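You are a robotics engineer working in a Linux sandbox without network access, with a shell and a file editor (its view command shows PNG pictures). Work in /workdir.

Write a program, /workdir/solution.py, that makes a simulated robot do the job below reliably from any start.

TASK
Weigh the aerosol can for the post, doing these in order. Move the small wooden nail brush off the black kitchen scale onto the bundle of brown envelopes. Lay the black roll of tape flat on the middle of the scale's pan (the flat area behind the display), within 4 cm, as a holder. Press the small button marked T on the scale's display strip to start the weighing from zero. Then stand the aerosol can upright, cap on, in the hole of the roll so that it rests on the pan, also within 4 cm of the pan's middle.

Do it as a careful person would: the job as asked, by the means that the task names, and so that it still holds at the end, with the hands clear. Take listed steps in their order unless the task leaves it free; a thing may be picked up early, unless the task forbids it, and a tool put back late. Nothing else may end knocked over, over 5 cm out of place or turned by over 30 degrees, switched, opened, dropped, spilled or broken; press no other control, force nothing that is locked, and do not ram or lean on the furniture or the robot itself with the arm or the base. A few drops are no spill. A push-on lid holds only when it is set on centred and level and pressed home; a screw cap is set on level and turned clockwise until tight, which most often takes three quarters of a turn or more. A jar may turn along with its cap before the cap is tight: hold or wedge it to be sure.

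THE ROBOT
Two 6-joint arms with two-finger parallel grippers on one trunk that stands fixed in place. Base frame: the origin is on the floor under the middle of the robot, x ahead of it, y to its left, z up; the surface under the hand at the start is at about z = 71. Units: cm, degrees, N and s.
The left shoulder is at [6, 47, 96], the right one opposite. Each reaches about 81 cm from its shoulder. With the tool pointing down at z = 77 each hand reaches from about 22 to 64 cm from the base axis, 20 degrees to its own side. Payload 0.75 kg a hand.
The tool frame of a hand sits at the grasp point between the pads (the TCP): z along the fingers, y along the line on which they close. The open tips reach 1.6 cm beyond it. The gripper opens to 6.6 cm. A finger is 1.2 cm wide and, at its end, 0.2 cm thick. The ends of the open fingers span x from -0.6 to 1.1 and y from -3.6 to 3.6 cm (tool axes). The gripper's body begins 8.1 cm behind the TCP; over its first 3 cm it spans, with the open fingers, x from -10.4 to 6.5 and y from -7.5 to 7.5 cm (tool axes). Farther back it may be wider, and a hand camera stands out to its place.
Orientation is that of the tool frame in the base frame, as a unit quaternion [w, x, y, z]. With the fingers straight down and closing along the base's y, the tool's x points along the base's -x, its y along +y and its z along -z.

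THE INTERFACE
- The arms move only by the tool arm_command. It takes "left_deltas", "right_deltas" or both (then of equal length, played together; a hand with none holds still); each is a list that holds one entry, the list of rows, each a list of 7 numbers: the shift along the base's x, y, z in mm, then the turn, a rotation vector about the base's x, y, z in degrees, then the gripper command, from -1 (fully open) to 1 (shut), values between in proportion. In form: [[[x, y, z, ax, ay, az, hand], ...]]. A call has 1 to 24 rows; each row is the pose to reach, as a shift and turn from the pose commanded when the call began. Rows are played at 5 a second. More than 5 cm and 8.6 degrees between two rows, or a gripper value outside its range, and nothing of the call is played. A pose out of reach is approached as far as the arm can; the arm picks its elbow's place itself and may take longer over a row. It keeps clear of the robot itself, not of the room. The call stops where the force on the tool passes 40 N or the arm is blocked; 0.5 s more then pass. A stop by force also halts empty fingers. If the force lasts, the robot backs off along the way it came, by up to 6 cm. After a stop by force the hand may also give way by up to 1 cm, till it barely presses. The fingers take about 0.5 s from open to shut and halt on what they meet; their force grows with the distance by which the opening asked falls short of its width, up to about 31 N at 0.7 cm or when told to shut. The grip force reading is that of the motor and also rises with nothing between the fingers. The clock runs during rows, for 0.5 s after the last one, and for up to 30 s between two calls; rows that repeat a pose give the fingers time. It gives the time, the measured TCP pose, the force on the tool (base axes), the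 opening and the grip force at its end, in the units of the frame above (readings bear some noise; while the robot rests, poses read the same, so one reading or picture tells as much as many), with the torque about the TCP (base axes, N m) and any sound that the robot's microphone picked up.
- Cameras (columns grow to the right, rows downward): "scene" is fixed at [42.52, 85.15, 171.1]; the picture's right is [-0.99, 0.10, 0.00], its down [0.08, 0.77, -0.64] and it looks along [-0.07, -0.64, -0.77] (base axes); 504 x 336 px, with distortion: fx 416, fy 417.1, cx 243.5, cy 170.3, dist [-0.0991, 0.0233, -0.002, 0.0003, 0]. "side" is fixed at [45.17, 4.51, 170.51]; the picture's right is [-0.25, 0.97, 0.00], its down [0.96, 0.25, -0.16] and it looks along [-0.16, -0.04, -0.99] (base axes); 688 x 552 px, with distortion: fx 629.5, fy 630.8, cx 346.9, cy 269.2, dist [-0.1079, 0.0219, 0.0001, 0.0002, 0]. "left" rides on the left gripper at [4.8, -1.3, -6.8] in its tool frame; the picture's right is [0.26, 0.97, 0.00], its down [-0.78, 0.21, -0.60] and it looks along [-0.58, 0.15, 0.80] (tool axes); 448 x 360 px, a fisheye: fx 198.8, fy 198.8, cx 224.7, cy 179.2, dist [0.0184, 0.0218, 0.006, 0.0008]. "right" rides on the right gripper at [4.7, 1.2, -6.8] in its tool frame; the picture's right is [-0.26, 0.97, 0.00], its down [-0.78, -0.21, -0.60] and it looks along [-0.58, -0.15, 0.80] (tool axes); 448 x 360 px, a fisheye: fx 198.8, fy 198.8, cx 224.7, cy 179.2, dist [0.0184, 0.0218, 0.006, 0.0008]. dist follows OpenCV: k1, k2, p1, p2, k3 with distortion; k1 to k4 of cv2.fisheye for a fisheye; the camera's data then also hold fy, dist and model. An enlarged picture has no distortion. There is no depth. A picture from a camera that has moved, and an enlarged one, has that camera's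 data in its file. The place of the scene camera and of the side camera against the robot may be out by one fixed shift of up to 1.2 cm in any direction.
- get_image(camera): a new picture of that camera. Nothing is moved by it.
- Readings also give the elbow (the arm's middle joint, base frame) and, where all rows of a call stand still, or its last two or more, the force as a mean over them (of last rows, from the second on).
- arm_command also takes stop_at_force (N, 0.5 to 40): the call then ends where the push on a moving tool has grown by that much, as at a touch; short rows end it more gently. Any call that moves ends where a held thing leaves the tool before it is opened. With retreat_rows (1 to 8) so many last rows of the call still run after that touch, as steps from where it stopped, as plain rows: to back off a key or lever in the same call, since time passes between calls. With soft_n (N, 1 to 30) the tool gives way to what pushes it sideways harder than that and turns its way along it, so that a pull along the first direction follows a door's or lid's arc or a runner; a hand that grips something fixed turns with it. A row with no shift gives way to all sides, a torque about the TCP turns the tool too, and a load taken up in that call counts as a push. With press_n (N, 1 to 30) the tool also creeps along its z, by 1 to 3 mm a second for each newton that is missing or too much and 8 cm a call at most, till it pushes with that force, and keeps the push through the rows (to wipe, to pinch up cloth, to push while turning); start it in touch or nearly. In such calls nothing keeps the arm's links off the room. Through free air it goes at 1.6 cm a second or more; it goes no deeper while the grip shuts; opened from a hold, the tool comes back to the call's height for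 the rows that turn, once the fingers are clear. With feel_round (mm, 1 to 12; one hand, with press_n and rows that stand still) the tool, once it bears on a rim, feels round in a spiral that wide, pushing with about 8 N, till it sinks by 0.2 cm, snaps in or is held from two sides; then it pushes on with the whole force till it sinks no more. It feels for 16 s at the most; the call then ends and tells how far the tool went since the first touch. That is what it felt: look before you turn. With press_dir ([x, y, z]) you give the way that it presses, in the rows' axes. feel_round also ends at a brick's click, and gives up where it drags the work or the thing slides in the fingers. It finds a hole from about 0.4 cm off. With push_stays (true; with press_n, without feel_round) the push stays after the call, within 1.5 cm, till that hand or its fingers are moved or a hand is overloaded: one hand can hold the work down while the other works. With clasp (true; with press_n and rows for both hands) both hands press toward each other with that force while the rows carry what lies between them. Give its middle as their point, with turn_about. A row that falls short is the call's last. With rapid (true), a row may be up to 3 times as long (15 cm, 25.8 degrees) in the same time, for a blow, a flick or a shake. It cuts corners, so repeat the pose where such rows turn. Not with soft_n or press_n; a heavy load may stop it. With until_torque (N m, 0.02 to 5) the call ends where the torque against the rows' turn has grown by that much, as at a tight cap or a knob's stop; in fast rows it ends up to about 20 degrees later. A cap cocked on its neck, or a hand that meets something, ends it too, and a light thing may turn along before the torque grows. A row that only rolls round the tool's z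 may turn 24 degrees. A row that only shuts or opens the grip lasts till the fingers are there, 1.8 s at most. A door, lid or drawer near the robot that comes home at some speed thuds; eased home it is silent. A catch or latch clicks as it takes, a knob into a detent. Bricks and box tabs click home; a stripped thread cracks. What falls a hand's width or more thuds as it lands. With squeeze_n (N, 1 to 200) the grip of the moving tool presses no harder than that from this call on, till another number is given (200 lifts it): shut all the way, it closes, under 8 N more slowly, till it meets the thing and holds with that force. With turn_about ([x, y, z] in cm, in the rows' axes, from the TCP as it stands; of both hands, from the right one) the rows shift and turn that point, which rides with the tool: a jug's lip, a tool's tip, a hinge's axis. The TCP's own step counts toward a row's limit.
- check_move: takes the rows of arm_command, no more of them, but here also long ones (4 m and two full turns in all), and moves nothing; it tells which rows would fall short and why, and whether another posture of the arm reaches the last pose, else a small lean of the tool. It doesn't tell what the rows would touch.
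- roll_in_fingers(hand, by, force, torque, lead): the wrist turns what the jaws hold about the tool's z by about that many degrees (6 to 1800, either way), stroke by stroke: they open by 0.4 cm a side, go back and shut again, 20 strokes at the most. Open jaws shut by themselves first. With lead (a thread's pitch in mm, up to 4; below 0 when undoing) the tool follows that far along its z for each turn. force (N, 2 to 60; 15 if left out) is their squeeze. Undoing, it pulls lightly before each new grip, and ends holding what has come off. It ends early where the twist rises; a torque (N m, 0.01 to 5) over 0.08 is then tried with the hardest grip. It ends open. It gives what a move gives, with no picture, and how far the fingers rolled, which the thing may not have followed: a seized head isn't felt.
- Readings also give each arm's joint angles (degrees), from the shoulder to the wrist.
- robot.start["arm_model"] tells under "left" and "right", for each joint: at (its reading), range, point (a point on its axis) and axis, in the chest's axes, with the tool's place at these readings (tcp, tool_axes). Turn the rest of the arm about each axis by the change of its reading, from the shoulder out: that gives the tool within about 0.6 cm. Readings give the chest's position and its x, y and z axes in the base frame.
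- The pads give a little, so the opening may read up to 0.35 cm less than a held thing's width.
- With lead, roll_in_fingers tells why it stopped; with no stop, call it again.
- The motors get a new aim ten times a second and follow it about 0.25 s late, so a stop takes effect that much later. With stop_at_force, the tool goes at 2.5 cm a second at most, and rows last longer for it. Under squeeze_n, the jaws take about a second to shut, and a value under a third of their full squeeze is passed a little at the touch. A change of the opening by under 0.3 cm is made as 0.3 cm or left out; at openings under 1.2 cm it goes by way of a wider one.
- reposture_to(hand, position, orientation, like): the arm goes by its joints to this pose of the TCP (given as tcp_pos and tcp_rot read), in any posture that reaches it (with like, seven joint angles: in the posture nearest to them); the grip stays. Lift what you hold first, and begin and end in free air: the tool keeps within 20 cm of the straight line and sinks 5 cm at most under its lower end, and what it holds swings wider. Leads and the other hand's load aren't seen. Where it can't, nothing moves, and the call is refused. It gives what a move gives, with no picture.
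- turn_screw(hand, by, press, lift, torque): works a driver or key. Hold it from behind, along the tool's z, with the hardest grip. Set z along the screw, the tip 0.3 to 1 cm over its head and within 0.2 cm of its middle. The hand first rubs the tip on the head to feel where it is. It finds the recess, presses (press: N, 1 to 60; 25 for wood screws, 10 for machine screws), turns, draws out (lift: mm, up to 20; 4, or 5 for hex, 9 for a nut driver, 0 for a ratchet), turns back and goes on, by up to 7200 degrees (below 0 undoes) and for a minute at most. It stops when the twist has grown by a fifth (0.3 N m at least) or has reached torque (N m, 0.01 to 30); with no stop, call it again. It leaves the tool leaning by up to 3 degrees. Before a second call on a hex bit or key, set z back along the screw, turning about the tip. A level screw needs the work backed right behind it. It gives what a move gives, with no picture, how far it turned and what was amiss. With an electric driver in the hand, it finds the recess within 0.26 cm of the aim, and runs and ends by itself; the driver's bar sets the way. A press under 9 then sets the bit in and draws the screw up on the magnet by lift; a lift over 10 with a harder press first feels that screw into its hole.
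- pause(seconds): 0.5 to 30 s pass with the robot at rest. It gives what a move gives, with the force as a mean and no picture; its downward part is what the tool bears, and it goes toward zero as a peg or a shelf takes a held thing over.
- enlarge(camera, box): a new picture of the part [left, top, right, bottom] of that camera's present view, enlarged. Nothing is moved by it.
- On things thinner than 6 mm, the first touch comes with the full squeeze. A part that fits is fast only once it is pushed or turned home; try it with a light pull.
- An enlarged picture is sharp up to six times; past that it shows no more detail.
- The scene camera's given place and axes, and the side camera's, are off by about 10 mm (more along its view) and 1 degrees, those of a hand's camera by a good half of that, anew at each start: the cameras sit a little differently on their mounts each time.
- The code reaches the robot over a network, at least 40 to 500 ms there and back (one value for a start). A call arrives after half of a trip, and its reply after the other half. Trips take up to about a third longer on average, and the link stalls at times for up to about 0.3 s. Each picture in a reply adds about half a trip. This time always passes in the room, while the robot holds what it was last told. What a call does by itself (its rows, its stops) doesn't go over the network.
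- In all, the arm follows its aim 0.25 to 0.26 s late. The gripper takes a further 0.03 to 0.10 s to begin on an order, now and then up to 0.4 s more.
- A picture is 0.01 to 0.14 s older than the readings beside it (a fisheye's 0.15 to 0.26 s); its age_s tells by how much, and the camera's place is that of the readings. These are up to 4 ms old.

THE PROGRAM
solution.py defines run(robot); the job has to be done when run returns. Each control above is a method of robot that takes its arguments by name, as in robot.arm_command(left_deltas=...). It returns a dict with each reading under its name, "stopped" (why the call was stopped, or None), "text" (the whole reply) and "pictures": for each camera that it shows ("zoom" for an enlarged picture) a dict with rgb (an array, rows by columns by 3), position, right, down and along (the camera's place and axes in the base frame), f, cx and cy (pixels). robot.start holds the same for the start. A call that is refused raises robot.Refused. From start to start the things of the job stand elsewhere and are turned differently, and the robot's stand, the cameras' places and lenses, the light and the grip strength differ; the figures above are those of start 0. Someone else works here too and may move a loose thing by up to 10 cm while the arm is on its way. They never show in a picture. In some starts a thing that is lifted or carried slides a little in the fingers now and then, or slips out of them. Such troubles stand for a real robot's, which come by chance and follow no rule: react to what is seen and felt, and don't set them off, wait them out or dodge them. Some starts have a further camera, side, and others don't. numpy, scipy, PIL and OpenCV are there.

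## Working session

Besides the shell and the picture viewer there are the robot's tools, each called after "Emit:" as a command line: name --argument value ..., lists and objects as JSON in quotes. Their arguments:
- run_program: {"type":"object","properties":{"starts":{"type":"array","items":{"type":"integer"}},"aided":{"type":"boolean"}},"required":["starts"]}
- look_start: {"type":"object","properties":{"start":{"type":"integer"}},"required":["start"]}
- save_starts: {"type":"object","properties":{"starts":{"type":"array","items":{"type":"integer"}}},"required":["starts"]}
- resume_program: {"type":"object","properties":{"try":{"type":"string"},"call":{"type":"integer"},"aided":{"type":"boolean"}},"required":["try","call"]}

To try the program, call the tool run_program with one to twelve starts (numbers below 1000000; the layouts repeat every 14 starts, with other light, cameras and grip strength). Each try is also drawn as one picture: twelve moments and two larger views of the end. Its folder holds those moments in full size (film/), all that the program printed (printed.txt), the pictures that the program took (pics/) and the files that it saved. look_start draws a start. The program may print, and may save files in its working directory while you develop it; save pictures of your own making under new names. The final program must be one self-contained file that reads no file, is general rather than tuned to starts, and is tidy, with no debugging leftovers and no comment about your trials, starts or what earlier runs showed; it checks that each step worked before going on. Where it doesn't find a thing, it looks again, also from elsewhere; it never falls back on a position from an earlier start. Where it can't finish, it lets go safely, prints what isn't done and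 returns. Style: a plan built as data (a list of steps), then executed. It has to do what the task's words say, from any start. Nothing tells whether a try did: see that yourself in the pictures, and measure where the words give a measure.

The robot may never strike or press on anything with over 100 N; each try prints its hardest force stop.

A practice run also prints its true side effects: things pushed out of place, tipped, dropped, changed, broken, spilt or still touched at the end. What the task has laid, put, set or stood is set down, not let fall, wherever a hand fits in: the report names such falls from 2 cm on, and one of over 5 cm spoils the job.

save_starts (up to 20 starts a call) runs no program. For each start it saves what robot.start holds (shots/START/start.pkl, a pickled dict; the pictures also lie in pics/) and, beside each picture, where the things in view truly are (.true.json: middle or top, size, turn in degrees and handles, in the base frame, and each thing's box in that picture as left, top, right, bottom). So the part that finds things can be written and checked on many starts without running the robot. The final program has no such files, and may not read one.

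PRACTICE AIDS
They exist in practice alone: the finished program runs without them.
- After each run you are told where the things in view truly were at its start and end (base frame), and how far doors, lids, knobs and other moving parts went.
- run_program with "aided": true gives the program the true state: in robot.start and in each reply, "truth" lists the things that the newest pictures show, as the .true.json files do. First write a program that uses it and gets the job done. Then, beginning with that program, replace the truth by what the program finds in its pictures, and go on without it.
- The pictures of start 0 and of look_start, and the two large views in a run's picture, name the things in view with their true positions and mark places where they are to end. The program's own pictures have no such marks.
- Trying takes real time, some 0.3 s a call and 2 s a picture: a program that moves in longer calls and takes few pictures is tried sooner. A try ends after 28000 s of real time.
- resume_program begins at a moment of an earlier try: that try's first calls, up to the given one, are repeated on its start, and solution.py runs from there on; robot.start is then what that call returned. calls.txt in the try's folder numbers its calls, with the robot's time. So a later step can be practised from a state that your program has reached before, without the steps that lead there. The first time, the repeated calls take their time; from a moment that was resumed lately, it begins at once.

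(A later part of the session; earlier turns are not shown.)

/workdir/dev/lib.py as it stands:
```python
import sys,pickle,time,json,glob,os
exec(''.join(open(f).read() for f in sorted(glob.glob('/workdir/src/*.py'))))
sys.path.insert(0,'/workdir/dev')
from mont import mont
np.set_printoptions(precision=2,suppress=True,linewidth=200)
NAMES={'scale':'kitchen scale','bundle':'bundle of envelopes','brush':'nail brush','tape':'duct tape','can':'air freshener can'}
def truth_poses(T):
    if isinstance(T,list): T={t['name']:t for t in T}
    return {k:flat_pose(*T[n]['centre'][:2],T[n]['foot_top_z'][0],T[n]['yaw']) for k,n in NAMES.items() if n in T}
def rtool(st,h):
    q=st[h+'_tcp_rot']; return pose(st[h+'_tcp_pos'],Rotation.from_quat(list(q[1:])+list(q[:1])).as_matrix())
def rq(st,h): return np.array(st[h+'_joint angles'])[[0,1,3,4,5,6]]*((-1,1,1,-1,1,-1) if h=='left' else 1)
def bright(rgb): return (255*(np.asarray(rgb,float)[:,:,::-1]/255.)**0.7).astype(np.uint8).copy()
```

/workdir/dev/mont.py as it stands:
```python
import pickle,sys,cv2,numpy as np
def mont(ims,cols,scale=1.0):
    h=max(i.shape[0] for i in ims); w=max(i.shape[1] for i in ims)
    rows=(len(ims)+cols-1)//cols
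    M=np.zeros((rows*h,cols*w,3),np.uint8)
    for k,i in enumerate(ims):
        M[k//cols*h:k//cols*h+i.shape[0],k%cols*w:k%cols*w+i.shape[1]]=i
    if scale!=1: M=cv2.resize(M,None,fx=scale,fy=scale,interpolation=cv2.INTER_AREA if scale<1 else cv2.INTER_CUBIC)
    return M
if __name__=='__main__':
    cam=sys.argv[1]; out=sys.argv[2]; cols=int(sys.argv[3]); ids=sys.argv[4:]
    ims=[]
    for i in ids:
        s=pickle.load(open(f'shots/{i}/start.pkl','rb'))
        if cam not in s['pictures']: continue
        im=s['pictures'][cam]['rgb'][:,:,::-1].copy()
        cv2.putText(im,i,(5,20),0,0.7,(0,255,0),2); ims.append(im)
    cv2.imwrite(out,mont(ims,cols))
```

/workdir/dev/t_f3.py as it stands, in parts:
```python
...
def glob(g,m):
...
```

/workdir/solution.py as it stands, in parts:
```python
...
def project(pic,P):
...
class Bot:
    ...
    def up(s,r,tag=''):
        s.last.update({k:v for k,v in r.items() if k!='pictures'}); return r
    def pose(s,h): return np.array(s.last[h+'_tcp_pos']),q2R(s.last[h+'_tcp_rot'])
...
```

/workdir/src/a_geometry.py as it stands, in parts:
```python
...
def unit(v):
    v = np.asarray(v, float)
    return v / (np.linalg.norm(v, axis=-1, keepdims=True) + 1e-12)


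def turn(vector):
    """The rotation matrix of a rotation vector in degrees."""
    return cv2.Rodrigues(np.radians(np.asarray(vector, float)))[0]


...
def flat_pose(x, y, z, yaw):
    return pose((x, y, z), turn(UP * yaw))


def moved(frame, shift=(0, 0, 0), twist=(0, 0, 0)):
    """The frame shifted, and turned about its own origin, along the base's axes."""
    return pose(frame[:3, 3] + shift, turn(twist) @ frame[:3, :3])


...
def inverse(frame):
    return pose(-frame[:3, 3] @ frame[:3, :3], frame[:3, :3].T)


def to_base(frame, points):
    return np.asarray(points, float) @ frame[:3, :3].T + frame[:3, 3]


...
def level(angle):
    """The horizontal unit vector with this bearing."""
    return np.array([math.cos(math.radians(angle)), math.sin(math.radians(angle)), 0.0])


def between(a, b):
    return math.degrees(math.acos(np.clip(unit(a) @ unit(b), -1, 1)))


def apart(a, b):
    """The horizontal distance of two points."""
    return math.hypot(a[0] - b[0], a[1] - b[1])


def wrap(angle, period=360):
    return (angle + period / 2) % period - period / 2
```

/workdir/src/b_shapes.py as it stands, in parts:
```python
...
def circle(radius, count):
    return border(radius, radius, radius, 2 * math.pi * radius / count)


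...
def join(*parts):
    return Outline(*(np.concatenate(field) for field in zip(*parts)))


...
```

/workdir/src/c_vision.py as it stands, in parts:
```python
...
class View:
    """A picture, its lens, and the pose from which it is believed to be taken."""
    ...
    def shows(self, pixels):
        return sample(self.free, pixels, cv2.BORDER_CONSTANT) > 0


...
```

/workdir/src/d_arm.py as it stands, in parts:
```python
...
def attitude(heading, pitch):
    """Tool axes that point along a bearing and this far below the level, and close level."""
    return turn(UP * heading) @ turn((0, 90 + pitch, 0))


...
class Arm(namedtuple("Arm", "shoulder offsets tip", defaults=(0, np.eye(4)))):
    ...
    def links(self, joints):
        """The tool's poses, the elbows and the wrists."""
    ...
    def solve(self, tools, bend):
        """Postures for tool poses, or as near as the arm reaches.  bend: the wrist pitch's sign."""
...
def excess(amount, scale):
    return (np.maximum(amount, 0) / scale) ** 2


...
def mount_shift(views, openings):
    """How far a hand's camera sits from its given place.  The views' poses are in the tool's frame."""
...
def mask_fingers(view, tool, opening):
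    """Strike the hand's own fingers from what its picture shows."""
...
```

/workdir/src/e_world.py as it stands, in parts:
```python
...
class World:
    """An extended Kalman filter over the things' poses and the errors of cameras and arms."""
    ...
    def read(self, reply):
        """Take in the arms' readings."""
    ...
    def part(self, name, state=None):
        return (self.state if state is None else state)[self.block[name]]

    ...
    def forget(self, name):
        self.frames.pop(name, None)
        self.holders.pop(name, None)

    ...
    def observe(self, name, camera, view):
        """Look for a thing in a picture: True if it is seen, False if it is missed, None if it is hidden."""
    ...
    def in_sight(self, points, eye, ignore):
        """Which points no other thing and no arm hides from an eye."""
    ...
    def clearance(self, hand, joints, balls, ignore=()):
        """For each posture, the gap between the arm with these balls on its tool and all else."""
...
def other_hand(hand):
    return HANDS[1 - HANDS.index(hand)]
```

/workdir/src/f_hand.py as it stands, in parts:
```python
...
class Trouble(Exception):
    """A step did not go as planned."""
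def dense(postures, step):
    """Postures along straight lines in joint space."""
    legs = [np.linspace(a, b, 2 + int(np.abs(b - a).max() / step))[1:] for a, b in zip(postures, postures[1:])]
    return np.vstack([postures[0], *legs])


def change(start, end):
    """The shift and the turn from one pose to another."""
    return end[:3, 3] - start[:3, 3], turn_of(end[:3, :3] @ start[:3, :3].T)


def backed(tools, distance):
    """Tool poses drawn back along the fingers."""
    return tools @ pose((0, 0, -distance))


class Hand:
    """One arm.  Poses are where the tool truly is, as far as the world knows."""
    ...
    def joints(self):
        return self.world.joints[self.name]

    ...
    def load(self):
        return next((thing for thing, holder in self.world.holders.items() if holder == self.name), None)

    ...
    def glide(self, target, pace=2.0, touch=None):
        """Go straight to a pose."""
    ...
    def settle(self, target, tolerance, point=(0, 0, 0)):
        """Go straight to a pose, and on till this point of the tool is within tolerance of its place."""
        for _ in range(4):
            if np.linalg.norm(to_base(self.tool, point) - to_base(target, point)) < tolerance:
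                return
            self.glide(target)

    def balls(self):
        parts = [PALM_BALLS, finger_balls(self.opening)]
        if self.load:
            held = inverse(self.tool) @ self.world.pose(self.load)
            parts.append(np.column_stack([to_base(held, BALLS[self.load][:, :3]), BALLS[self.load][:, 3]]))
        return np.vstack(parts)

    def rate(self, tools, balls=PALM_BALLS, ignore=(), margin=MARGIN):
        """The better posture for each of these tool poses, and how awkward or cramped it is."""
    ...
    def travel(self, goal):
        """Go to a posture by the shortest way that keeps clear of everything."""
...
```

```bash
cd /workdir; cat > src/g_job.py <<'E'
# ---------------------------------------------------------------- the job

HOVER = 7.5             # how far short of a thing the fingers stop for a first look
TIP = 1.6               # the fingers' ends beyond the grasp point
FINGER_BOX = [90, 70, 350, 250]
# onto, spot: where a thing goes; widths: the opening that shows it held; lifts: stops on the way down
Cargo = namedtuple("Cargo", "onto spot widths lifts")
CARGO = {
    "brush": Cargo("bundle", (0, 0, BUNDLE_TOP), (2.6, 4.3), (3.0, 1.2)),
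    "tape": Cargo("scale", PAN, (1.3, 3.4), (2.6, 1.2)),
    "can": Cargo("tape", (0, 0, 0), (5.0, 6.1), (7.4, 5.9, 3.6, 1.2)),
}


def grasps(name):
    """Tool poses in a thing's frame that grip it, and how much each is disliked."""
    if name == "brush":
        options = [(pose((0, 0, 2.6), attitude(heading, pitch) @ turn((tilt, 0, 0))),
                    ((pitch - 90) / 30) ** 2 + (tilt / 5) ** 2)
                   for heading in (0, 180) for pitch in range(40, 141, 10) for tilt in (-12, 0, 12)]
    elif name == "tape":
        options = [(backed(pose(4.78 * level(angle) + 3.8 * UP, attitude(angle + side, pitch)), -0.6),
                    ((pitch - 90) / 22) ** 2)
                   for angle in range(0, 360, 15) for side in (-90, 90) for pitch in range(48, 91, 6)]
    else:
        options = [(pose((0, 0, 11.5), attitude(heading, pitch)), ((pitch - 16) / 10) ** 2)
                   for heading in range(0, 360, 6) for pitch in (4, 10, 16, 22)]
    return tuple(np.array(column) for column in zip(*options))


def upright(frame):
    """The frame turned the shortest way till its z points up."""
    return moved(frame, twist=unit(np.cross(frame[:3, 2], UP)) * between(frame[:3, 2], UP))


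class Job:
    """The robot's skills, each of which looks before it acts."""

    def __init__(self, robot):
        self.robot, self.world = robot, World(robot.start)
        self.hands = {name: Hand(robot, self.world, name) for name in HANDS}
        self.fixed = {camera: View(picture) for camera, picture in robot.start["pictures"].items()
                      if camera in FIXED_CAMERAS}
        self.tared = False

    # ---- seeing

    def take(self, camera, box=None):
        """A new picture, whole or of a part."""
        if box is None:
            view = View(self.robot.get_image(camera=camera)["pictures"][camera])
        else:
            view = View(self.robot.enlarge(camera=camera, box=box)["pictures"]["zoom"])
        view.pose = self.world.eye(camera, view)
        if camera in HANDS:
            mask_fingers(view, self.world.tool(camera), self.world.openings[camera])
        return view

    def look(self, camera, box=None):
        """Bring all known things up to date by a new picture; tell which of them it shows."""
        view = self.take(camera, box)
        return {name: self.world.observe(name, camera, view) for name in SHAPES if name in self.world.frames}

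    def frame_on(self, camera, middle, radius):
        """The part of a fixed camera's picture that shows a ball, if it does."""
        view = self.fixed[camera]
        view.pose = self.world.eye(camera, view)
        pixel, size = view.project(middle), np.array(view.rgb.shape[1::-1])
        half = np.clip(radius * view.picture["f"] / np.linalg.norm(middle - view.pose[:3, 3]), 28, 160)
        if (pixel < 0).any() or (pixel > size).any():
            return None
        pixel = np.clip(pixel, half, size - half)
        return [int(value) for value in (*(pixel - half), *(pixel + half))]

    def view_from(self, hand, points, distances=(17, 22, 28)):
        """Bring a hand's camera to where it sees these points."""
        eye, middle = self.world.mounts[hand.name][:3, 3], np.mean(points, 0)
        options = [(distance, heading, pitch) for distance in distances
                   for heading in range(-180, 180, 15) for pitch in range(35, 96, 10)]
        tools = np.array([pose(middle, attitude(heading, pitch)) @ pose(-eye - distance * unit((-0.15, 0, 1)))
                          for distance, heading, pitch in options])
        postures, costs = hand.rate(tools, hand.balls(), margin=5.0)
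        costs += [(distance - distances[0]) / 6 + excess(60 - pitch, 25) for distance, _, pitch in options]
        costs += np.abs(postures - hand.joints).max(1) / 100 + 3 * (postures[:, 4] * hand.joints[4] < 0)
        best = np.argsort(costs)[:40]
        hidden = [1 - self.world.in_sight(points, to_base(tools[i], eye), (hand.name,)).mean() for i in best]
        choice = best[np.argmin(costs[best] + 8 * np.array(hidden))]
        if costs[choice] > 100:
            raise Trouble(f"the {hand.name} hand can't get a view")
        hand.travel(postures[choice])

    def find(self, name):
        """Look for a thing with every camera, and from several places."""
        self.world.forget(name)
        for camera in self.fixed:
            if self.world.observe(name, camera, self.take(camera)):
                return
        for hand in self.hands.values():
            if not hand.load:
                self.park(hand)
        for camera in self.fixed:
            if self.world.observe(name, camera, self.take(camera)):
                return
        raise Trouble(f"the {name} is nowhere to be seen")

    # ---- getting ready

    def park(self, hand):
        side = 1 if hand.name == "left" else -1
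        tool = pose((27, 41 * side, 104), attitude(-16 * side, 75))
        if apart(hand.tool[:3, 3], tool[:3, 3]) > 5:
            hand.travel(self.world.arm(hand.name).solve(tool, 1)[0])

    def calibrate(self, hand):
        """Find where the hand's camera sits against its fingers."""
        views, openings = [], []
        for opening in (0, WIDE / 2, WIDE):
            hand.open_to(opening)
            views.append(self.take(hand.name, FINGER_BOX))
            views[-1].pose = self.world.mounts[hand.name]
            openings.append(hand.opening)
        self.world.mounts[hand.name] = moved(self.world.mounts[hand.name], mount_shift(views, openings))

    def prepare(self):
        for camera, view in self.fixed.items():
            for name in SHAPES:
                self.world.observe(name, camera, view)
        for hand in self.hands.values():
            inward = unit((self.world.shoulders[hand.name] - hand.tool[:3, 3]) * (1, 1, 0))
            hand.glide(moved(hand.tool, 4 * inward + UP * max(0, 104 - hand.tool[2, 3])), 3.0)
            self.park(hand)
            self.calibrate(hand)
        for camera in self.fixed:
            view = self.take(camera)
            for name in SHAPES:
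                self.world.observe(name, camera, view)
        for name in SHAPES:
            if name not in self.world.frames:
                self.find(name)

    # ---- reaching

    def close_in(self, name, options, dislike, stops, opening):
        """Bring a hand to the best of some tool poses in a thing's frame, by stops at which it looks."""
        for _ in range(6):
            tools, choices = self.world.pose(name) @ options, []
            for hand in self.hands.values():
                postures, costs = hand.rate(backed(tools, stops[0]))
                final, final_costs = hand.rate(tools, ignore=(name,), margin=2.0)
                costs = costs / 3 + final_costs + 100 * (costs > 100) + 100 * (postures[:, 4] * final[:, 4] < 0)
                costs += dislike(hand, costs < 100)
                choices.append((costs.min(), hand, postures[costs.argmin()], options[costs.argmin()]))
            cost, hand, posture, option = min(choices, key=lambda choice: choice[0])
            if cost > 100:
                raise Trouble(f"no hand reaches the {name}")
            self.park(self.hands[other_hand(hand.name)])
            hand.open_to(opening)
            hand.travel(posture)
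            if self.follow_in(hand, name, option, stops):
                return hand, option
        raise Trouble(f"the {name} isn't where it is looked for")

    def follow_in(self, hand, name, option, stops):
        """Approach a thing stop by stop; back off and tell False if it has moved or can't be seen."""
        for index, back in enumerate(stops):
            planned = self.world.pose(name) @ option
            if index:
                hand.settle(backed(planned, back), 0.25)
            seen = self.look(hand.name)[name]
            shift, twist = change(planned, self.world.pose(name) @ option)
            if seen is False or np.linalg.norm(shift) > 2.5 or np.linalg.norm(twist) > 12 or not (seen or index):
                if index:
                    hand.glide(backed(hand.tool, stops[0] - back))
                if not seen:
                    self.find(name)
                return False
        hand.settle(backed(self.world.pose(name) @ option, stops[-1]), 0.25)
        return True

    # ---- carrying

    def goal(self, name):
        return to_base(self.world.pose(CARGO[name].onto), CARGO[name].spot)

    def placings(self, name, held):
        """Tool poses that set a thing, held like this, down on its spot, turned every way."""
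        return np.array([flat_pose(*self.goal(name), yaw) for yaw in range(0, 360, 10)]) @ inverse(held)

    def pick(self, name):
        options, awkward = grasps(name)

        def dislike(hand, feasible):
            costs = awkward + 100
            if feasible.any():
                tools = np.concatenate([self.placings(name, inverse(option)) for option in options[feasible]])
                onward = hand.rate(tools, ignore=(name, CARGO[name].onto), margin=2.0)[1]
                costs[feasible] += onward.reshape(feasible.sum(), -1).min(1) - 100
            return costs

        hand, _ = self.close_in(name, options, dislike, (HOVER + 2 * (name == "can"), 4.0, 0), WIDE)
        hand.open_to(0)
        self.world.put(name, self.world.pose(name), six(0.4, 4), hand.name)
        self.check_grip(hand, name)
        hand.glide(moved(hand.tool, 2.5 * UP), 1.5)
        self.check_grip(hand, name)
        self.look(hand.name)
        return hand

    def check_grip(self, hand, name):
        low, high = CARGO[name].widths
        if not low < hand.opening < high:
            raise Trouble(f"the {name} isn't held")

    def aim(self, hand, name, lift):
        """The tool pose that has the held thing upright and this high over its spot; and its foot in the tool."""
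        thing = self.world.pose(name)
        held = inverse(hand.tool) @ thing
        return pose(self.goal(name) + lift * UP, upright(thing)[:3, :3]) @ inverse(held), held[:3, 3]

    def set_down(self, hand, name):
        lifts, watcher = CARGO[name].lifts, self.hands[other_hand(hand.name)]
        tools = self.placings(name, inverse(hand.tool) @ self.world.pose(name))
        postures, costs = hand.rate(pose(lifts[0] * UP) @ tools, ignore=(CARGO[name].onto,), margin=2.0)
        costs += hand.rate(tools, ignore=(CARGO[name].onto,), margin=2.0)[1] + np.abs(postures - hand.joints).max(1) / 60
        if costs.min() > 100:
            raise Trouble(f"the {hand.name} hand doesn't reach the place for the {name}")
        hand.travel(postures[costs.argmin()])
        self.check_grip(hand, name)
        cameras = [hand.name]
        if name == "can":
            self.view_from(watcher, self.goal(name) + circle(5, 8)[0] + UP * 7)
            cameras.append(watcher.name)
        for index, lift in enumerate(lifts):
            for _ in range(3):
                target, foot = self.aim(hand, name, lift)
                if index:
                    hand.settle(target, 0.2, foot)
                for camera in cameras:
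                    self.look(camera)
                self.check_grip(hand, name)
                if not index or apart(self.world.pose(name)[:3, 3], self.goal(name)) < (0.3 if name == "can" else 1.0):
                    break
        hand.glide(self.aim(hand, name, -1.0)[0], 0.5, touch=6)
        hand.open_to(WIDE)
        self.world.lay(name, self.world.pose(name), 1.0)
        hand.glide(backed(hand.tool, HOVER + 2 * (name == "can")), 1.5)
        self.look(hand.name)

    def move(self, name):
        self.set_down(self.pick(name), name)

    # ---- the scale

    def tare(self):
        options = [(heading, pitch) for heading in range(0, 360, 10) for pitch in range(60, 91, 6)]
        tools = np.array([backed(pose(BUTTON, attitude(*option)), TIP) for option in options])
        awkward = np.array([excess(90 - pitch, 15) for _, pitch in options])
        for force in (10, 18, 28):
            hand, option = self.close_in("scale", tools, lambda *_: awkward, (HOVER, 3.0, 1.2), 0)
            hand.glide(backed(self.world.pose("scale") @ option, -2.5), 0.5, touch=force)
            hand.glide(backed(self.world.pose("scale") @ option, HOVER))
            self.look(hand.name)
            self.take(hand.name, [120, 20, 330, 200])
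        self.tared = True


def run(robot):
    job = Job(robot)
    job.prepare()
    job.move("brush")
    job.move("tape")
    job.tare()
    job.move("can")
    for hand in job.hands.values():
        job.park(hand)


E
cat > dev/wrap.py <<'E'
# ======== development wrapper (never part of the final program)
import pickle, time, traceback, os
np.set_printoptions(precision=2, suppress=True, linewidth=200)
_NAMES = {'scale':'kitchen scale','bundle':'bundle of envelopes','brush':'nail brush','tape':'duct tape','can':'air freshener can'}
_LOG, _PICS, _CALLS, _S = [], [], [], {'t':0,'truth':{},'fresh':set()}
def _say(*a): _LOG.append('%6.1f '%_S['t']+' '.join(str(x) for x in a))
class _Proxy:
    def __init__(s, r): s._r = r; s._note(r.start)
    def _note(s, r):
        _S['t'] = r.get('t', _S['t'])
        if r.get('truth'):
            _S['truth'].update({t['name']: t for t in r['truth']}); _S['fresh']={t['name'] for t in r['truth']}
    def __getattr__(s, n):
        f = getattr(s._r, n)
        if n in ('start','Refused'): return f
        def g(**kw):
            try: r = f(**kw)
            except s._r.Refused as e:
                _CALLS.append((n,kw,{'refused':str(e)})); _say('REFUSED', n, e); raise
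            s._note(r); _CALLS.append((n, kw, {k: v for k, v in r.items() if k not in ('pictures','scene','side','left','right','zoom')}))
            if r.get('stopped'): _say('#%d'%len(_CALLS),'STOP', r['stopped'][:150])
            for l in r['text'].split('\n'):
                if 'sound' in l or 'hear' in l: _say('SOUND', l[:150])
            return r
        return g
def _wrap(cls, name, before=None, after=None):
    f = getattr(cls, name)
    def g(self, *a, **k):
        if before: before(self, *a, **k)
        r = f(self, *a, **k)
        if after: after(self, r, *a, **k)
        return r
    setattr(cls, name, g)
def _terr(w, name):
    t = _S['truth'].get(_NAMES[name])
    if not t or name not in w.frames or _NAMES[name] not in _S['fresh']: return ''
    h = {'can':19.5}.get(name, SHAPES[name].body[2])
    return f"err {to_base(w.pose(name),(0,0,h/2))-t['centre']} tilt {between(w.pose(name)[:3,2],UP):.0f}/{t['tilt']}"
def _took(job, v, cam, box=None):
    _PICS.append(dict(cam=cam, box=box, pic=v.picture, call=len(_CALLS), t=_S['t'], world=pickle.dumps(job.world.__dict__), marks={}, truth=dict(_S['truth']))); v.index=len(_PICS)-1
def _sighted(w, r, name, cam, v):
    v.last = r
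def _observed(w, r, name, cam, v):
    S = getattr(v,'last',[]); v.last=[]; i=getattr(v,'index',-1)
    if i>=0 and S: _PICS[i]['marks'][name]=(r,S[0].pixels,S[0].support/SHAPES[name].plain,S[0].seen)
    if r is not None or S: _say(f'  p{i} {cam} {name} {r}', ' '.join(f'{s.support/SHAPES[name].plain:.2f}/{s.seen:.2f}' for s in S[:1]), (w.pose(name)[:3,3] if name in w.frames else ''), _terr(w,name))
def _followed(h, r, postures, *a, **k):
    goal=np.asarray(postures)[-1]; arm=h.world.arm(h.name); c=_CALLS[-1][2]
    _say(f'#{len(_CALLS)} {h.name} at',h.tool[:3,3],'miss',h.tool[:3,3]-arm.tool(goal)[:3,3],'dq',(h.joints-goal).round(1),'sl',np.sign(h.slack).astype(int),'q',h.joints.round().astype(int),'F',c.get(h.name+'_contact_force'),'op',h.opening, 'TOUCH' if r else '')
_wrap(Job,'take',after=_took); _wrap(World,'sightings',after=_sighted); _wrap(World,'observe',after=_observed); _wrap(Hand,'follow',after=_followed)
_wrap(World,'put',before=lambda w,n,f,d,holder=None:_say('   put',n,f[:3,3],holder or ''))
_wrap(Hand,'open_to',after=lambda h,r,o:_say(f'#{len(_CALLS)} {h.name} grip',o,h.opening,_CALLS[-1][2][h.name+'_finger_force']))
_wrap(Job,'calibrate',after=lambda j,r,h:_say('mount',h.name,j.world.mounts[h.name][:3,3]))
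for _n in ('prepare','pick','set_down','tare','find','park','view_from','close_in','recover'):
    if hasattr(Job,_n): _wrap(Job,_n,before=lambda j,*a,_n=_n,**k:_say('==',_n,*[x if isinstance(x,str) else x.name for x in a if isinstance(x,(str,Hand))]))
_ti=Trouble.__init__
def _tinit(s,*a): _ti(s,*a); _say('TROUBLE',*a)
Trouble.__init__=_tinit
_run = run
def run(robot):
    t0=time.process_time()
    try: _run(_Proxy(robot))
    except Exception: _say(traceback.format_exc()); print(traceback.format_exc()[-600:])
    finally:
        open('log.txt','w').write('\n'.join(_LOG)+'\n'); pickle.dump(_PICS,open('pics.pkl','wb')); pickle.dump(_CALLS,open('calls.pkl','wb'))
        pickle.dump({k:v for k,v in robot.start.items()},open('start.pkl','wb'))
        print(f"t {_S['t']} cpu {time.process_time()-t0:.0f} calls {len(_CALLS)} pics {len(_PICS)} troubles {sum('TROUBLE' in l for l in _LOG)}")
E
cat > mk.sh <<'E'
#!/bin/bash
# ./mk.sh dev -> with logging wrapper ; ./mk.sh -> final
cd /workdir
cat src/*.py | sed -e :a -e '/^\n*$/{$d;N;ba' -e '}' > solution.py
if [ "$1" = dev ]; then printf '\n\n' >> solution.py; cat dev/wrap.py $2 >> solution.py; fi
python3 -m py_compile solution.py && wc -l solution.py
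E
chmod +x mk.sh; ./mk.sh dev
cat > dev/fake.py <<'E'
# kinematic dry run without pictures: checks planning on all layouts
exec(open('dev/lib.py').read())
class Fake:
    class Refused(Exception): pass
    def __init__(s,st): s.start=st; s.r={k:v for k,v in st.items() if k!='pictures'}; s.n=0
def dry(s,verbose=False,shift=None):
    st=pickle.load(open(f'shots/{s}/start.pkl','rb')); T={}
    for f in glob.glob(f'shots/{s}/pics/*.true.json'):
        for t in json.load(open(f))['things']: T[t['name']]=t
    TP=truth_poses(T); job=Job(Fake(st)); w=job.world; out=[]
    if shift: shift(TP)
    for n in SHAPES: w.lay(n,TP[n],1)
    def follow(h,postures,pace=0,touch=None):
        path=dense([h.joints,*postures],2); a=w.arm(h.name)
        g=w.clearance(h.name,path,PALM_BALLS,(h.load,)); sp=np.linalg.norm(a.links(path)[2]-a.shoulder,axis=1)
        goal=np.array(postures[-1])
        if touch and h.load: goal=a.solve(moved(a.tool(goal),UP),np.sign(goal[4]))[0]
        w.joints[h.name]=goal; out.append((g.min(),sp.max(),np.abs(path[:,4]).min()))
        if verbose: print('  ',h.name,len(postures),h.tool[:3,3],goal.round(),'gap %.1f span %.1f'%(g.min(),sp.max()),'top %.0f'%a.links(path)[0][:,2,3].max(),'pitch %.0f'%(between(h.tool[:3,2],UP)-90))
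        return bool(touch)
    def flip(h,p):
        if verbose: print('   flip',h.tool[:3,3],w.arm(h.name).tool(p)[:3,3])
        w.joints[h.name]=p
    def open_to(h,o): w.openings[h.name]=o if o else cur[0]
    cur=[0]
    Hand.follow=follow; Hand.flip_wrist=flip; Hand.open_to=open_to; Job.look=lambda j,c,box=None:{n:True for n in SHAPES}; Job.take=lambda *a:None
    if hasattr(Job,'shows_zero'): Job.shows_zero=lambda *a:True
    res=''
    for h in job.hands.values(): job.park(h)
    for n,wd in (('brush',3.5),('tape',2),('tare',0),('can',5.6),('park',0)):
        cur[0]=wd; t=time.time(); out.clear()
        if verbose: print(n)
        try:
            if n=='tare': job.tare()
            elif n=='park': [job.park(h) for h in job.hands.values()]
            else: job.move(n)
            o=np.array(out); res+=f'| {n} gap {o[:,0].min():.1f} sp {o[:,1].max():.0f} q {o[:,2].min():.0f} {time.time()-t:.0f}s '
        except Trouble as e: res+=f'| {n} {e}'; break
    return res
if __name__=='__main__':
    for s in sys.argv[1:] or range(14): print(s,dry(s,len(sys.argv)==2))
E
python3 dev/fake.py 0; python3 dev/fake.py
```

```text
1291 solution.py
   left 1 [ 27.  41. 104.] [-16. -37. 128.  -0.  75.   0.] gap 11.0 span 53.7 top 108 pitch 75
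   right 1 [ 27. -41. 104.] [ 16. -37. 128.   0.  75.  -0.] gap 11.0 span 44.8 top 104 pitch 75
brush
   left 1 [38.48  5.3  82.79] [-50.  38.  78.  -8.  56.  43.] gap 10.3 span 50.5 top 104 pitch 80
   left 2 [38.49  4.69 79.34] [-50.  42.  78.  -8.  52.  43.] gap 8.4 span 50.7 top 83 pitch 80
   left 2 [38.5  4.  75.4] [-51.  48.  76.  -8.  49.  43.] gap 4.4 span 51.1 top 79 pitch 80
   left 2 [38.5  4.  77.9] [-51.  45.  76.  -8.  51.  43.] gap 7.8 span 51.2 top 78 pitch 80
   left 1 [46.2 25.5 78. ] [-27.  31. 103.  -4.  36.  16.] gap 10.0 span 51.2 top 78 pitch 80
   left 1 [46.2 25.5 76.2] [-27.  34. 103.  -4.  34.  16.] gap 8.8 span 42.2 top 78 pitch 80
   left 2 [46.2 25.5 75. ] [-27.  35. 103.  -4.  32.  16.] gap 6.6 span 42.3 top 76 pitch 80
   left 4 [45.2  26.34 82.39] [-27.  24. 105.  -3.  41.  16.] gap 4.4 span 42.2 top 82 pitch 80
tape
   left 1 [ 27.  41. 104.] [-16. -37. 128.  -0.  75.   0.] gap 10.8 span 41.4 top 104 pitch 75
   right 1 [ 35.5  -22.43  81.55] [ 44.  18. 119. -15.  37.  60.] gap 5.6 span 35.9 top 104 pitch 78
   right 2 [ 36.23 -22.48  78.13] [ 44.  23. 118. -17.  31.  62.] gap 4.9 span 36.0 top 82 pitch 78
   right 3 [ 37.06 -22.54  74.21] [ 43.  30. 117. -20.  26.  64.] gap 3.6 span 36.6 top 78 pitch 78
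   right 2 [ 37.06 -22.54  76.71] [ 43.  26. 117. -18.  30.  62.] gap 4.1 span 36.6 top 77 pitch 78
   right 4 [39.11  0.95 78.61] [ 54.  51.  63.   6.  56. -30.] gap 3.7 span 54.6 top 79 pitch 78
   right 1 [39.11  0.95 77.21] [ 54.  52.  63.   7.  54. -30.] gap 9.2 span 54.6 top 79 pitch 78
   right 2 [39.11  0.95 76.01] [ 54.  54.  63.   7.  53. -30.] gap 7.0 span 54.5 top 77 pitch 78
   right 4 [38.84 -0.58 83.35] [ 53.  44.  67.   6.  59. -30.] gap 3.6 span 54.5 top 83 pitch 78
tare
   right 1 [33.5 -5.5 82.2] [56. 38. 79.  0. 63. -4.] gap 10.0 span 53.6 top 83 pitch 90
   right 3 [33.5 -5.5 77.7] [56. 42. 81.  0. 57. -4.] gap 7.5 span 50.2 top 82 pitch 90
   right 1 [33.5 -5.5 75.9] [56. 45. 81. -0. 55. -4.] gap 5.7 span 49.8 top 78 pitch 90
   right 2 [33.5 -5.5 72.2] [56. 49. 80.  0. 51. -4.] gap 2.0 span 49.9 top 76 pitch 90
   right 6 [33.5 -5.5 82.2] [56. 38. 79.  0. 63. -4.] gap 2.0 span 50.2 top 82 pitch 90
   right 1 [33.5 -5.5 82.2] [56. 38. 79.  0. 63. -4.] gap 10.3 span 50.2 top 82 pitch 90
   right 3 [33.5 -5.5 77.7] [56. 42. 81.  0. 57. -4.] gap 7.5 span 50.2 top 82 pitch 90
   right 1 [33.5 -5.5 75.9] [56. 45. 81. -0. 55. -4.] gap 5.7 span 49.8 top 78 pitch 90
   right 2 [33.5 -5.5 72.2] [56. 49. 80.  0. 51. -4.] gap 2.0 span 49.9 top 76 pitch 90
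   right 6 [33.5 -5.5 82.2] [56. 38. 79.  0. 63. -4.] gap 2.0 span 50.2 top 82 pitch 90
   right 1 [33.5 -5.5 82.2] [56. 38. 79.  0. 63. -4.] gap 10.3 span 50.2 top 82 pitch 90
   right 3 [33.5 -5.5 77.7] [56. 42. 81.  0. 57. -4.] gap 7.5 span 50.2 top 82 pitch 90
   right 1 [33.5 -5.5 75.9] [56. 45. 81. -0. 55. -4.] gap 5.7 span 49.8 top 78 pitch 90
   right 2 [33.5 -5.5 72.2] [56. 49. 80.  0. 51. -4.] gap 2.0 span 49.9 top 76 pitch 90
   right 6 [33.5 -5.5 82.2] [56. 38. 79.  0. 63. -4.] gap 2.0 span 50.2 top 82 pitch 90
can
   right 1 [ 33.5   -5.5  107.12] [ 56.  33.  40.  -0. 107.  -4.] gap 10.3 span 58.7 top 107 pitch 90
   flip [ 33.5   -5.5  107.12] [ 44.57 -23.6  107.12]
   right 1 [ 44.57 -23.6   85.12] [ 31.  27. 139.   0. -61.  -0.] gap 9.3 span 30.8 top 107 pitch 16
   right 3 [ 49.1  -20.88  83.6 ] [ 31.  34. 128.   0. -56.  -0.] gap 5.9 span 31.9 top 85 pitch 16
   right 2 [ 52.4 -18.9  82.5] [ 31.  39. 118.   0. -51.  -0.] gap 1.9 span 35.9 top 84 pitch 16
   right 2 [ 52.4 -18.9  85. ] [ 31.  34. 120.   0. -48.  -0.] gap 6.7 span 35.9 top 85 pitch 16
   right 4 [43.8 -0.  91.7] [ 50.  30. 106.  -8. -30.   6.] gap 9.2 span 41.2 top 92 pitch 16
   left 1 [39.18 10.64 97.15] [-44.   8. 104. -16.  35.  27.] gap 8.7 span 41.9 top 104 pitch 55
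   right 1 [43.8 -0.  90.2] [ 50.  33. 106.  -7. -32.   5.] gap 8.1 span 41.2 top 92 pitch 16
   right 2 [43.8  0.  87.9] [ 50.  36. 105.  -7. -35.   4.] gap 6.3 span 41.2 top 90 pitch 16
   right 2 [43.8 -0.  85.5] [ 50.  39. 105.  -6. -38.   4.] gap 4.2 span 41.4 top 88 pitch 16
   right 2 [43.8  0.  84.3] [ 50.  41. 105.  -6. -40.   4.] gap 2.6 span 41.8 top 85 pitch 16
   right 5 [38.43 -7.39 86.92] [ 49.  28. 127.  -7. -49.   3.] gap 1.9 span 41.6 top 87 pitch 16
park
   left 1 [ 27.  41. 104.] [-16. -37. 128.  -0.  75.   0.] gap 11.0 span 41.9 top 104 pitch 75
   flip [38.43 -7.39 86.92] [ 27. -41. 104.]
0 | brush gap 4.4 sp 51 q 31 0s | tape gap 3.6 sp 55 q 26 1s | tare gap 2.0 sp 54 q 51 0s | can gap 1.9 sp 59 q 12 0s | park gap 11.0 sp 42 q 35 0s 
0 | brush gap 4.4 sp 51 q 31 0s | tape gap 3.6 sp 55 q 26 1s | tare gap 2.0 sp 54 q 51 0s | can gap 1.9 sp 59 q 12 0s | park gap 11.0 sp 42 q 35 0s 
1 | brush gap 5.2 sp 53 q 32 0s | tape gap 1.8 sp 54 q 24 0s | tare gap 2.0 sp 54 q 46 0s | can gap 1.9 sp 53 q 26 0s | park gap 5.6 sp 39 q 18 0s 
2 | brush gap 3.0 sp 54 q 26 0s | tape gap 3.2 sp 56 q 25 1s | tare gap 2.8 sp 54 q 46 0s | can gap 1.9 sp 56 q 15 0s | park gap 10.9 sp 49 q 51 0s 
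3 | brush gap 3.7 sp 55 q 37 0s | tape gap 2.1 sp 54 q 15 0s | tare gap 3.7 sp 53 q 24 0s | can gap 1.9 sp 56 q 20 0s | park gap 11.1 sp 43 q 39 0s 
4 | brush gap 5.2 sp 50 q 45 0s | tape gap 2.8 sp 55 q 24 1s | tare gap 2.9 sp 53 q 44 0s | can gap 1.9 sp 60 q 11 0s | park gap 11.1 sp 39 q 35 0s 
5 | brush gap 3.0 sp 53 q 28 0s | tape gap 4.1 sp 52 q 27 1s | tare gap 2.0 sp 52 q 44 0s | can gap 1.9 sp 52 q 24 0s | park gap 7.8 sp 48 q 18 0s 
6 | brush gap 3.4 sp 53 q 38 0s | tape gap 2.3 sp 55 q 25 0s | tare gap 3.7 sp 53 q 25 0s | can gap 1.9 sp 56 q 17 0s | park gap 11.1 sp 43 q 39 0s 
7 | brush gap 3.7 sp 51 q 24 0s | tape gap 4.1 sp 52 q 29 1s | tare gap 2.0 sp 52 q 44 0s | can gap 1.9 sp 55 q 11 0s | park gap 11.0 sp 45 q 37 0s 
8 | brush gap 3.7 sp 54 q 36 0s | tape gap 2.5 sp 55 q 21 0s | tare gap 2.0 sp 55 q 51 0s | can gap 1.9 sp 56 q 24 0s | park gap 11.1 sp 42 q 35 0s 
9 | brush gap 2.1 sp 55 q 42 0s | tape gap 2.1 sp 54 q 33 1s | tare gap 2.0 sp 53 q 44 0s | can gap 1.9 sp 52 q 24 0s | park gap 7.3 sp 48 q 19 0s 
10 | brush gap 4.9 sp 58 q 45 0s | tape gap 2.8 sp 55 q 35 1s | tare gap 2.9 sp 53 q 43 0s | can gap 1.9 sp 57 q 18 0s | park gap 11.0 sp 39 q 35 0s 
11 | brush gap 1.4 sp 56 q 56 0s | tape gap 1.1 sp 54 q 24 1s | tare gap 2.0 sp 53 q 49 0s | can gap 1.9 sp 58 q 14 0s | park gap 10.4 sp 51 q 17 0s 
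12 | brush gap 4.4 sp 51 q 27 0s | tape gap 3.6 sp 55 q 24 0s | tare gap 2.0 sp 55 q 54 0s | can gap 1.9 sp 60 q 9 0s | park gap 11.1 sp 36 q 32 0s 
13 | brush gap 3.7 sp 52 q 30 0s | tape gap 2.3 sp 55 q 25 0s | tare gap 3.7 sp 53 q 25 0s | can gap 1.9 sp 59 q 10 0s | park gap 11.0 sp 43 q 39 0s 
```

Emit:
run_program --starts '[0]' --aided true

```text
start 0: the program ran to its end; ended at 212 s after 140 calls; force stops 0; side effects: none; picture: runs/005_start0/film.png
truly, at the start (base frame, cm): nail brush middle [38.5, 4.0, 74.5], turned -89.0 degrees; bundle of envelopes middle [46.2, 25.5, 71.7], turned -135.0 degrees; duct tape middle [36.6, -27.3, 73.4], turned -4.0 degrees; kitchen scale pan top [43.8, 0.0, 72.8], turned -90.0 degrees; kitchen scale tare button middle [33.4, -5.5, 72.9], slid to -0.0 (shut 0.0, open 0.2); air freshener can middle [52.4, -18.9, 80.7], turned 127.0 degrees; lid middle [52.4, -18.9, 90.0], turned 127.0 degrees; kitchen scale middle [42.0, 0.0, 71.9], turned -90.0 degrees; front short carton flap middle [77.5, -27.1, 85.5], turned to -0.0 degrees (shut 0.0, open 160.0)
truly, at the end (base frame, cm): nail brush middle [46.3, 25.5, 74.1], turned -39.0 degrees; bundle of envelopes middle [46.2, 25.5, 71.7], turned -135.0 degrees; duct tape middle [44.0, -0.2, 75.2], turned -60.0 degrees; kitchen scale pan top [43.8, 0.0, 72.8], turned -90.0 degrees; kitchen scale tare button middle [33.4, -5.5, 72.9], slid to -0.0 (shut 0.0, open 0.2); air freshener can middle [44.2, 0.5, 82.5], turned 149.0 degrees
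truly, parts that move: kitchen scale tare button slides from 0 (shut) to 2 (open) mm: -0 at the start, -0 to 2 on the way, -0 at the end; front short carton flap turns from 0 (shut) to 160 (open) degrees: -0 at the start, -0 to -0 on the way, -0 at the end; shoe box lid turns from 0 (shut) to 165 (open) degrees: -0 at the start, -0 to -0 on the way, -0 at the end; left long carton flap turns from 0 (shut) to 160 (open) degrees: 0 at the start, 0 to 0 on the way, 0 at the end; right long carton flap turns from 0 (shut) to 160 (open) degrees: 0 at the start, 0 to 0 on the way, 0 at the end
t 211.6 cpu 10 calls 140 pics 50 troubles 0
```

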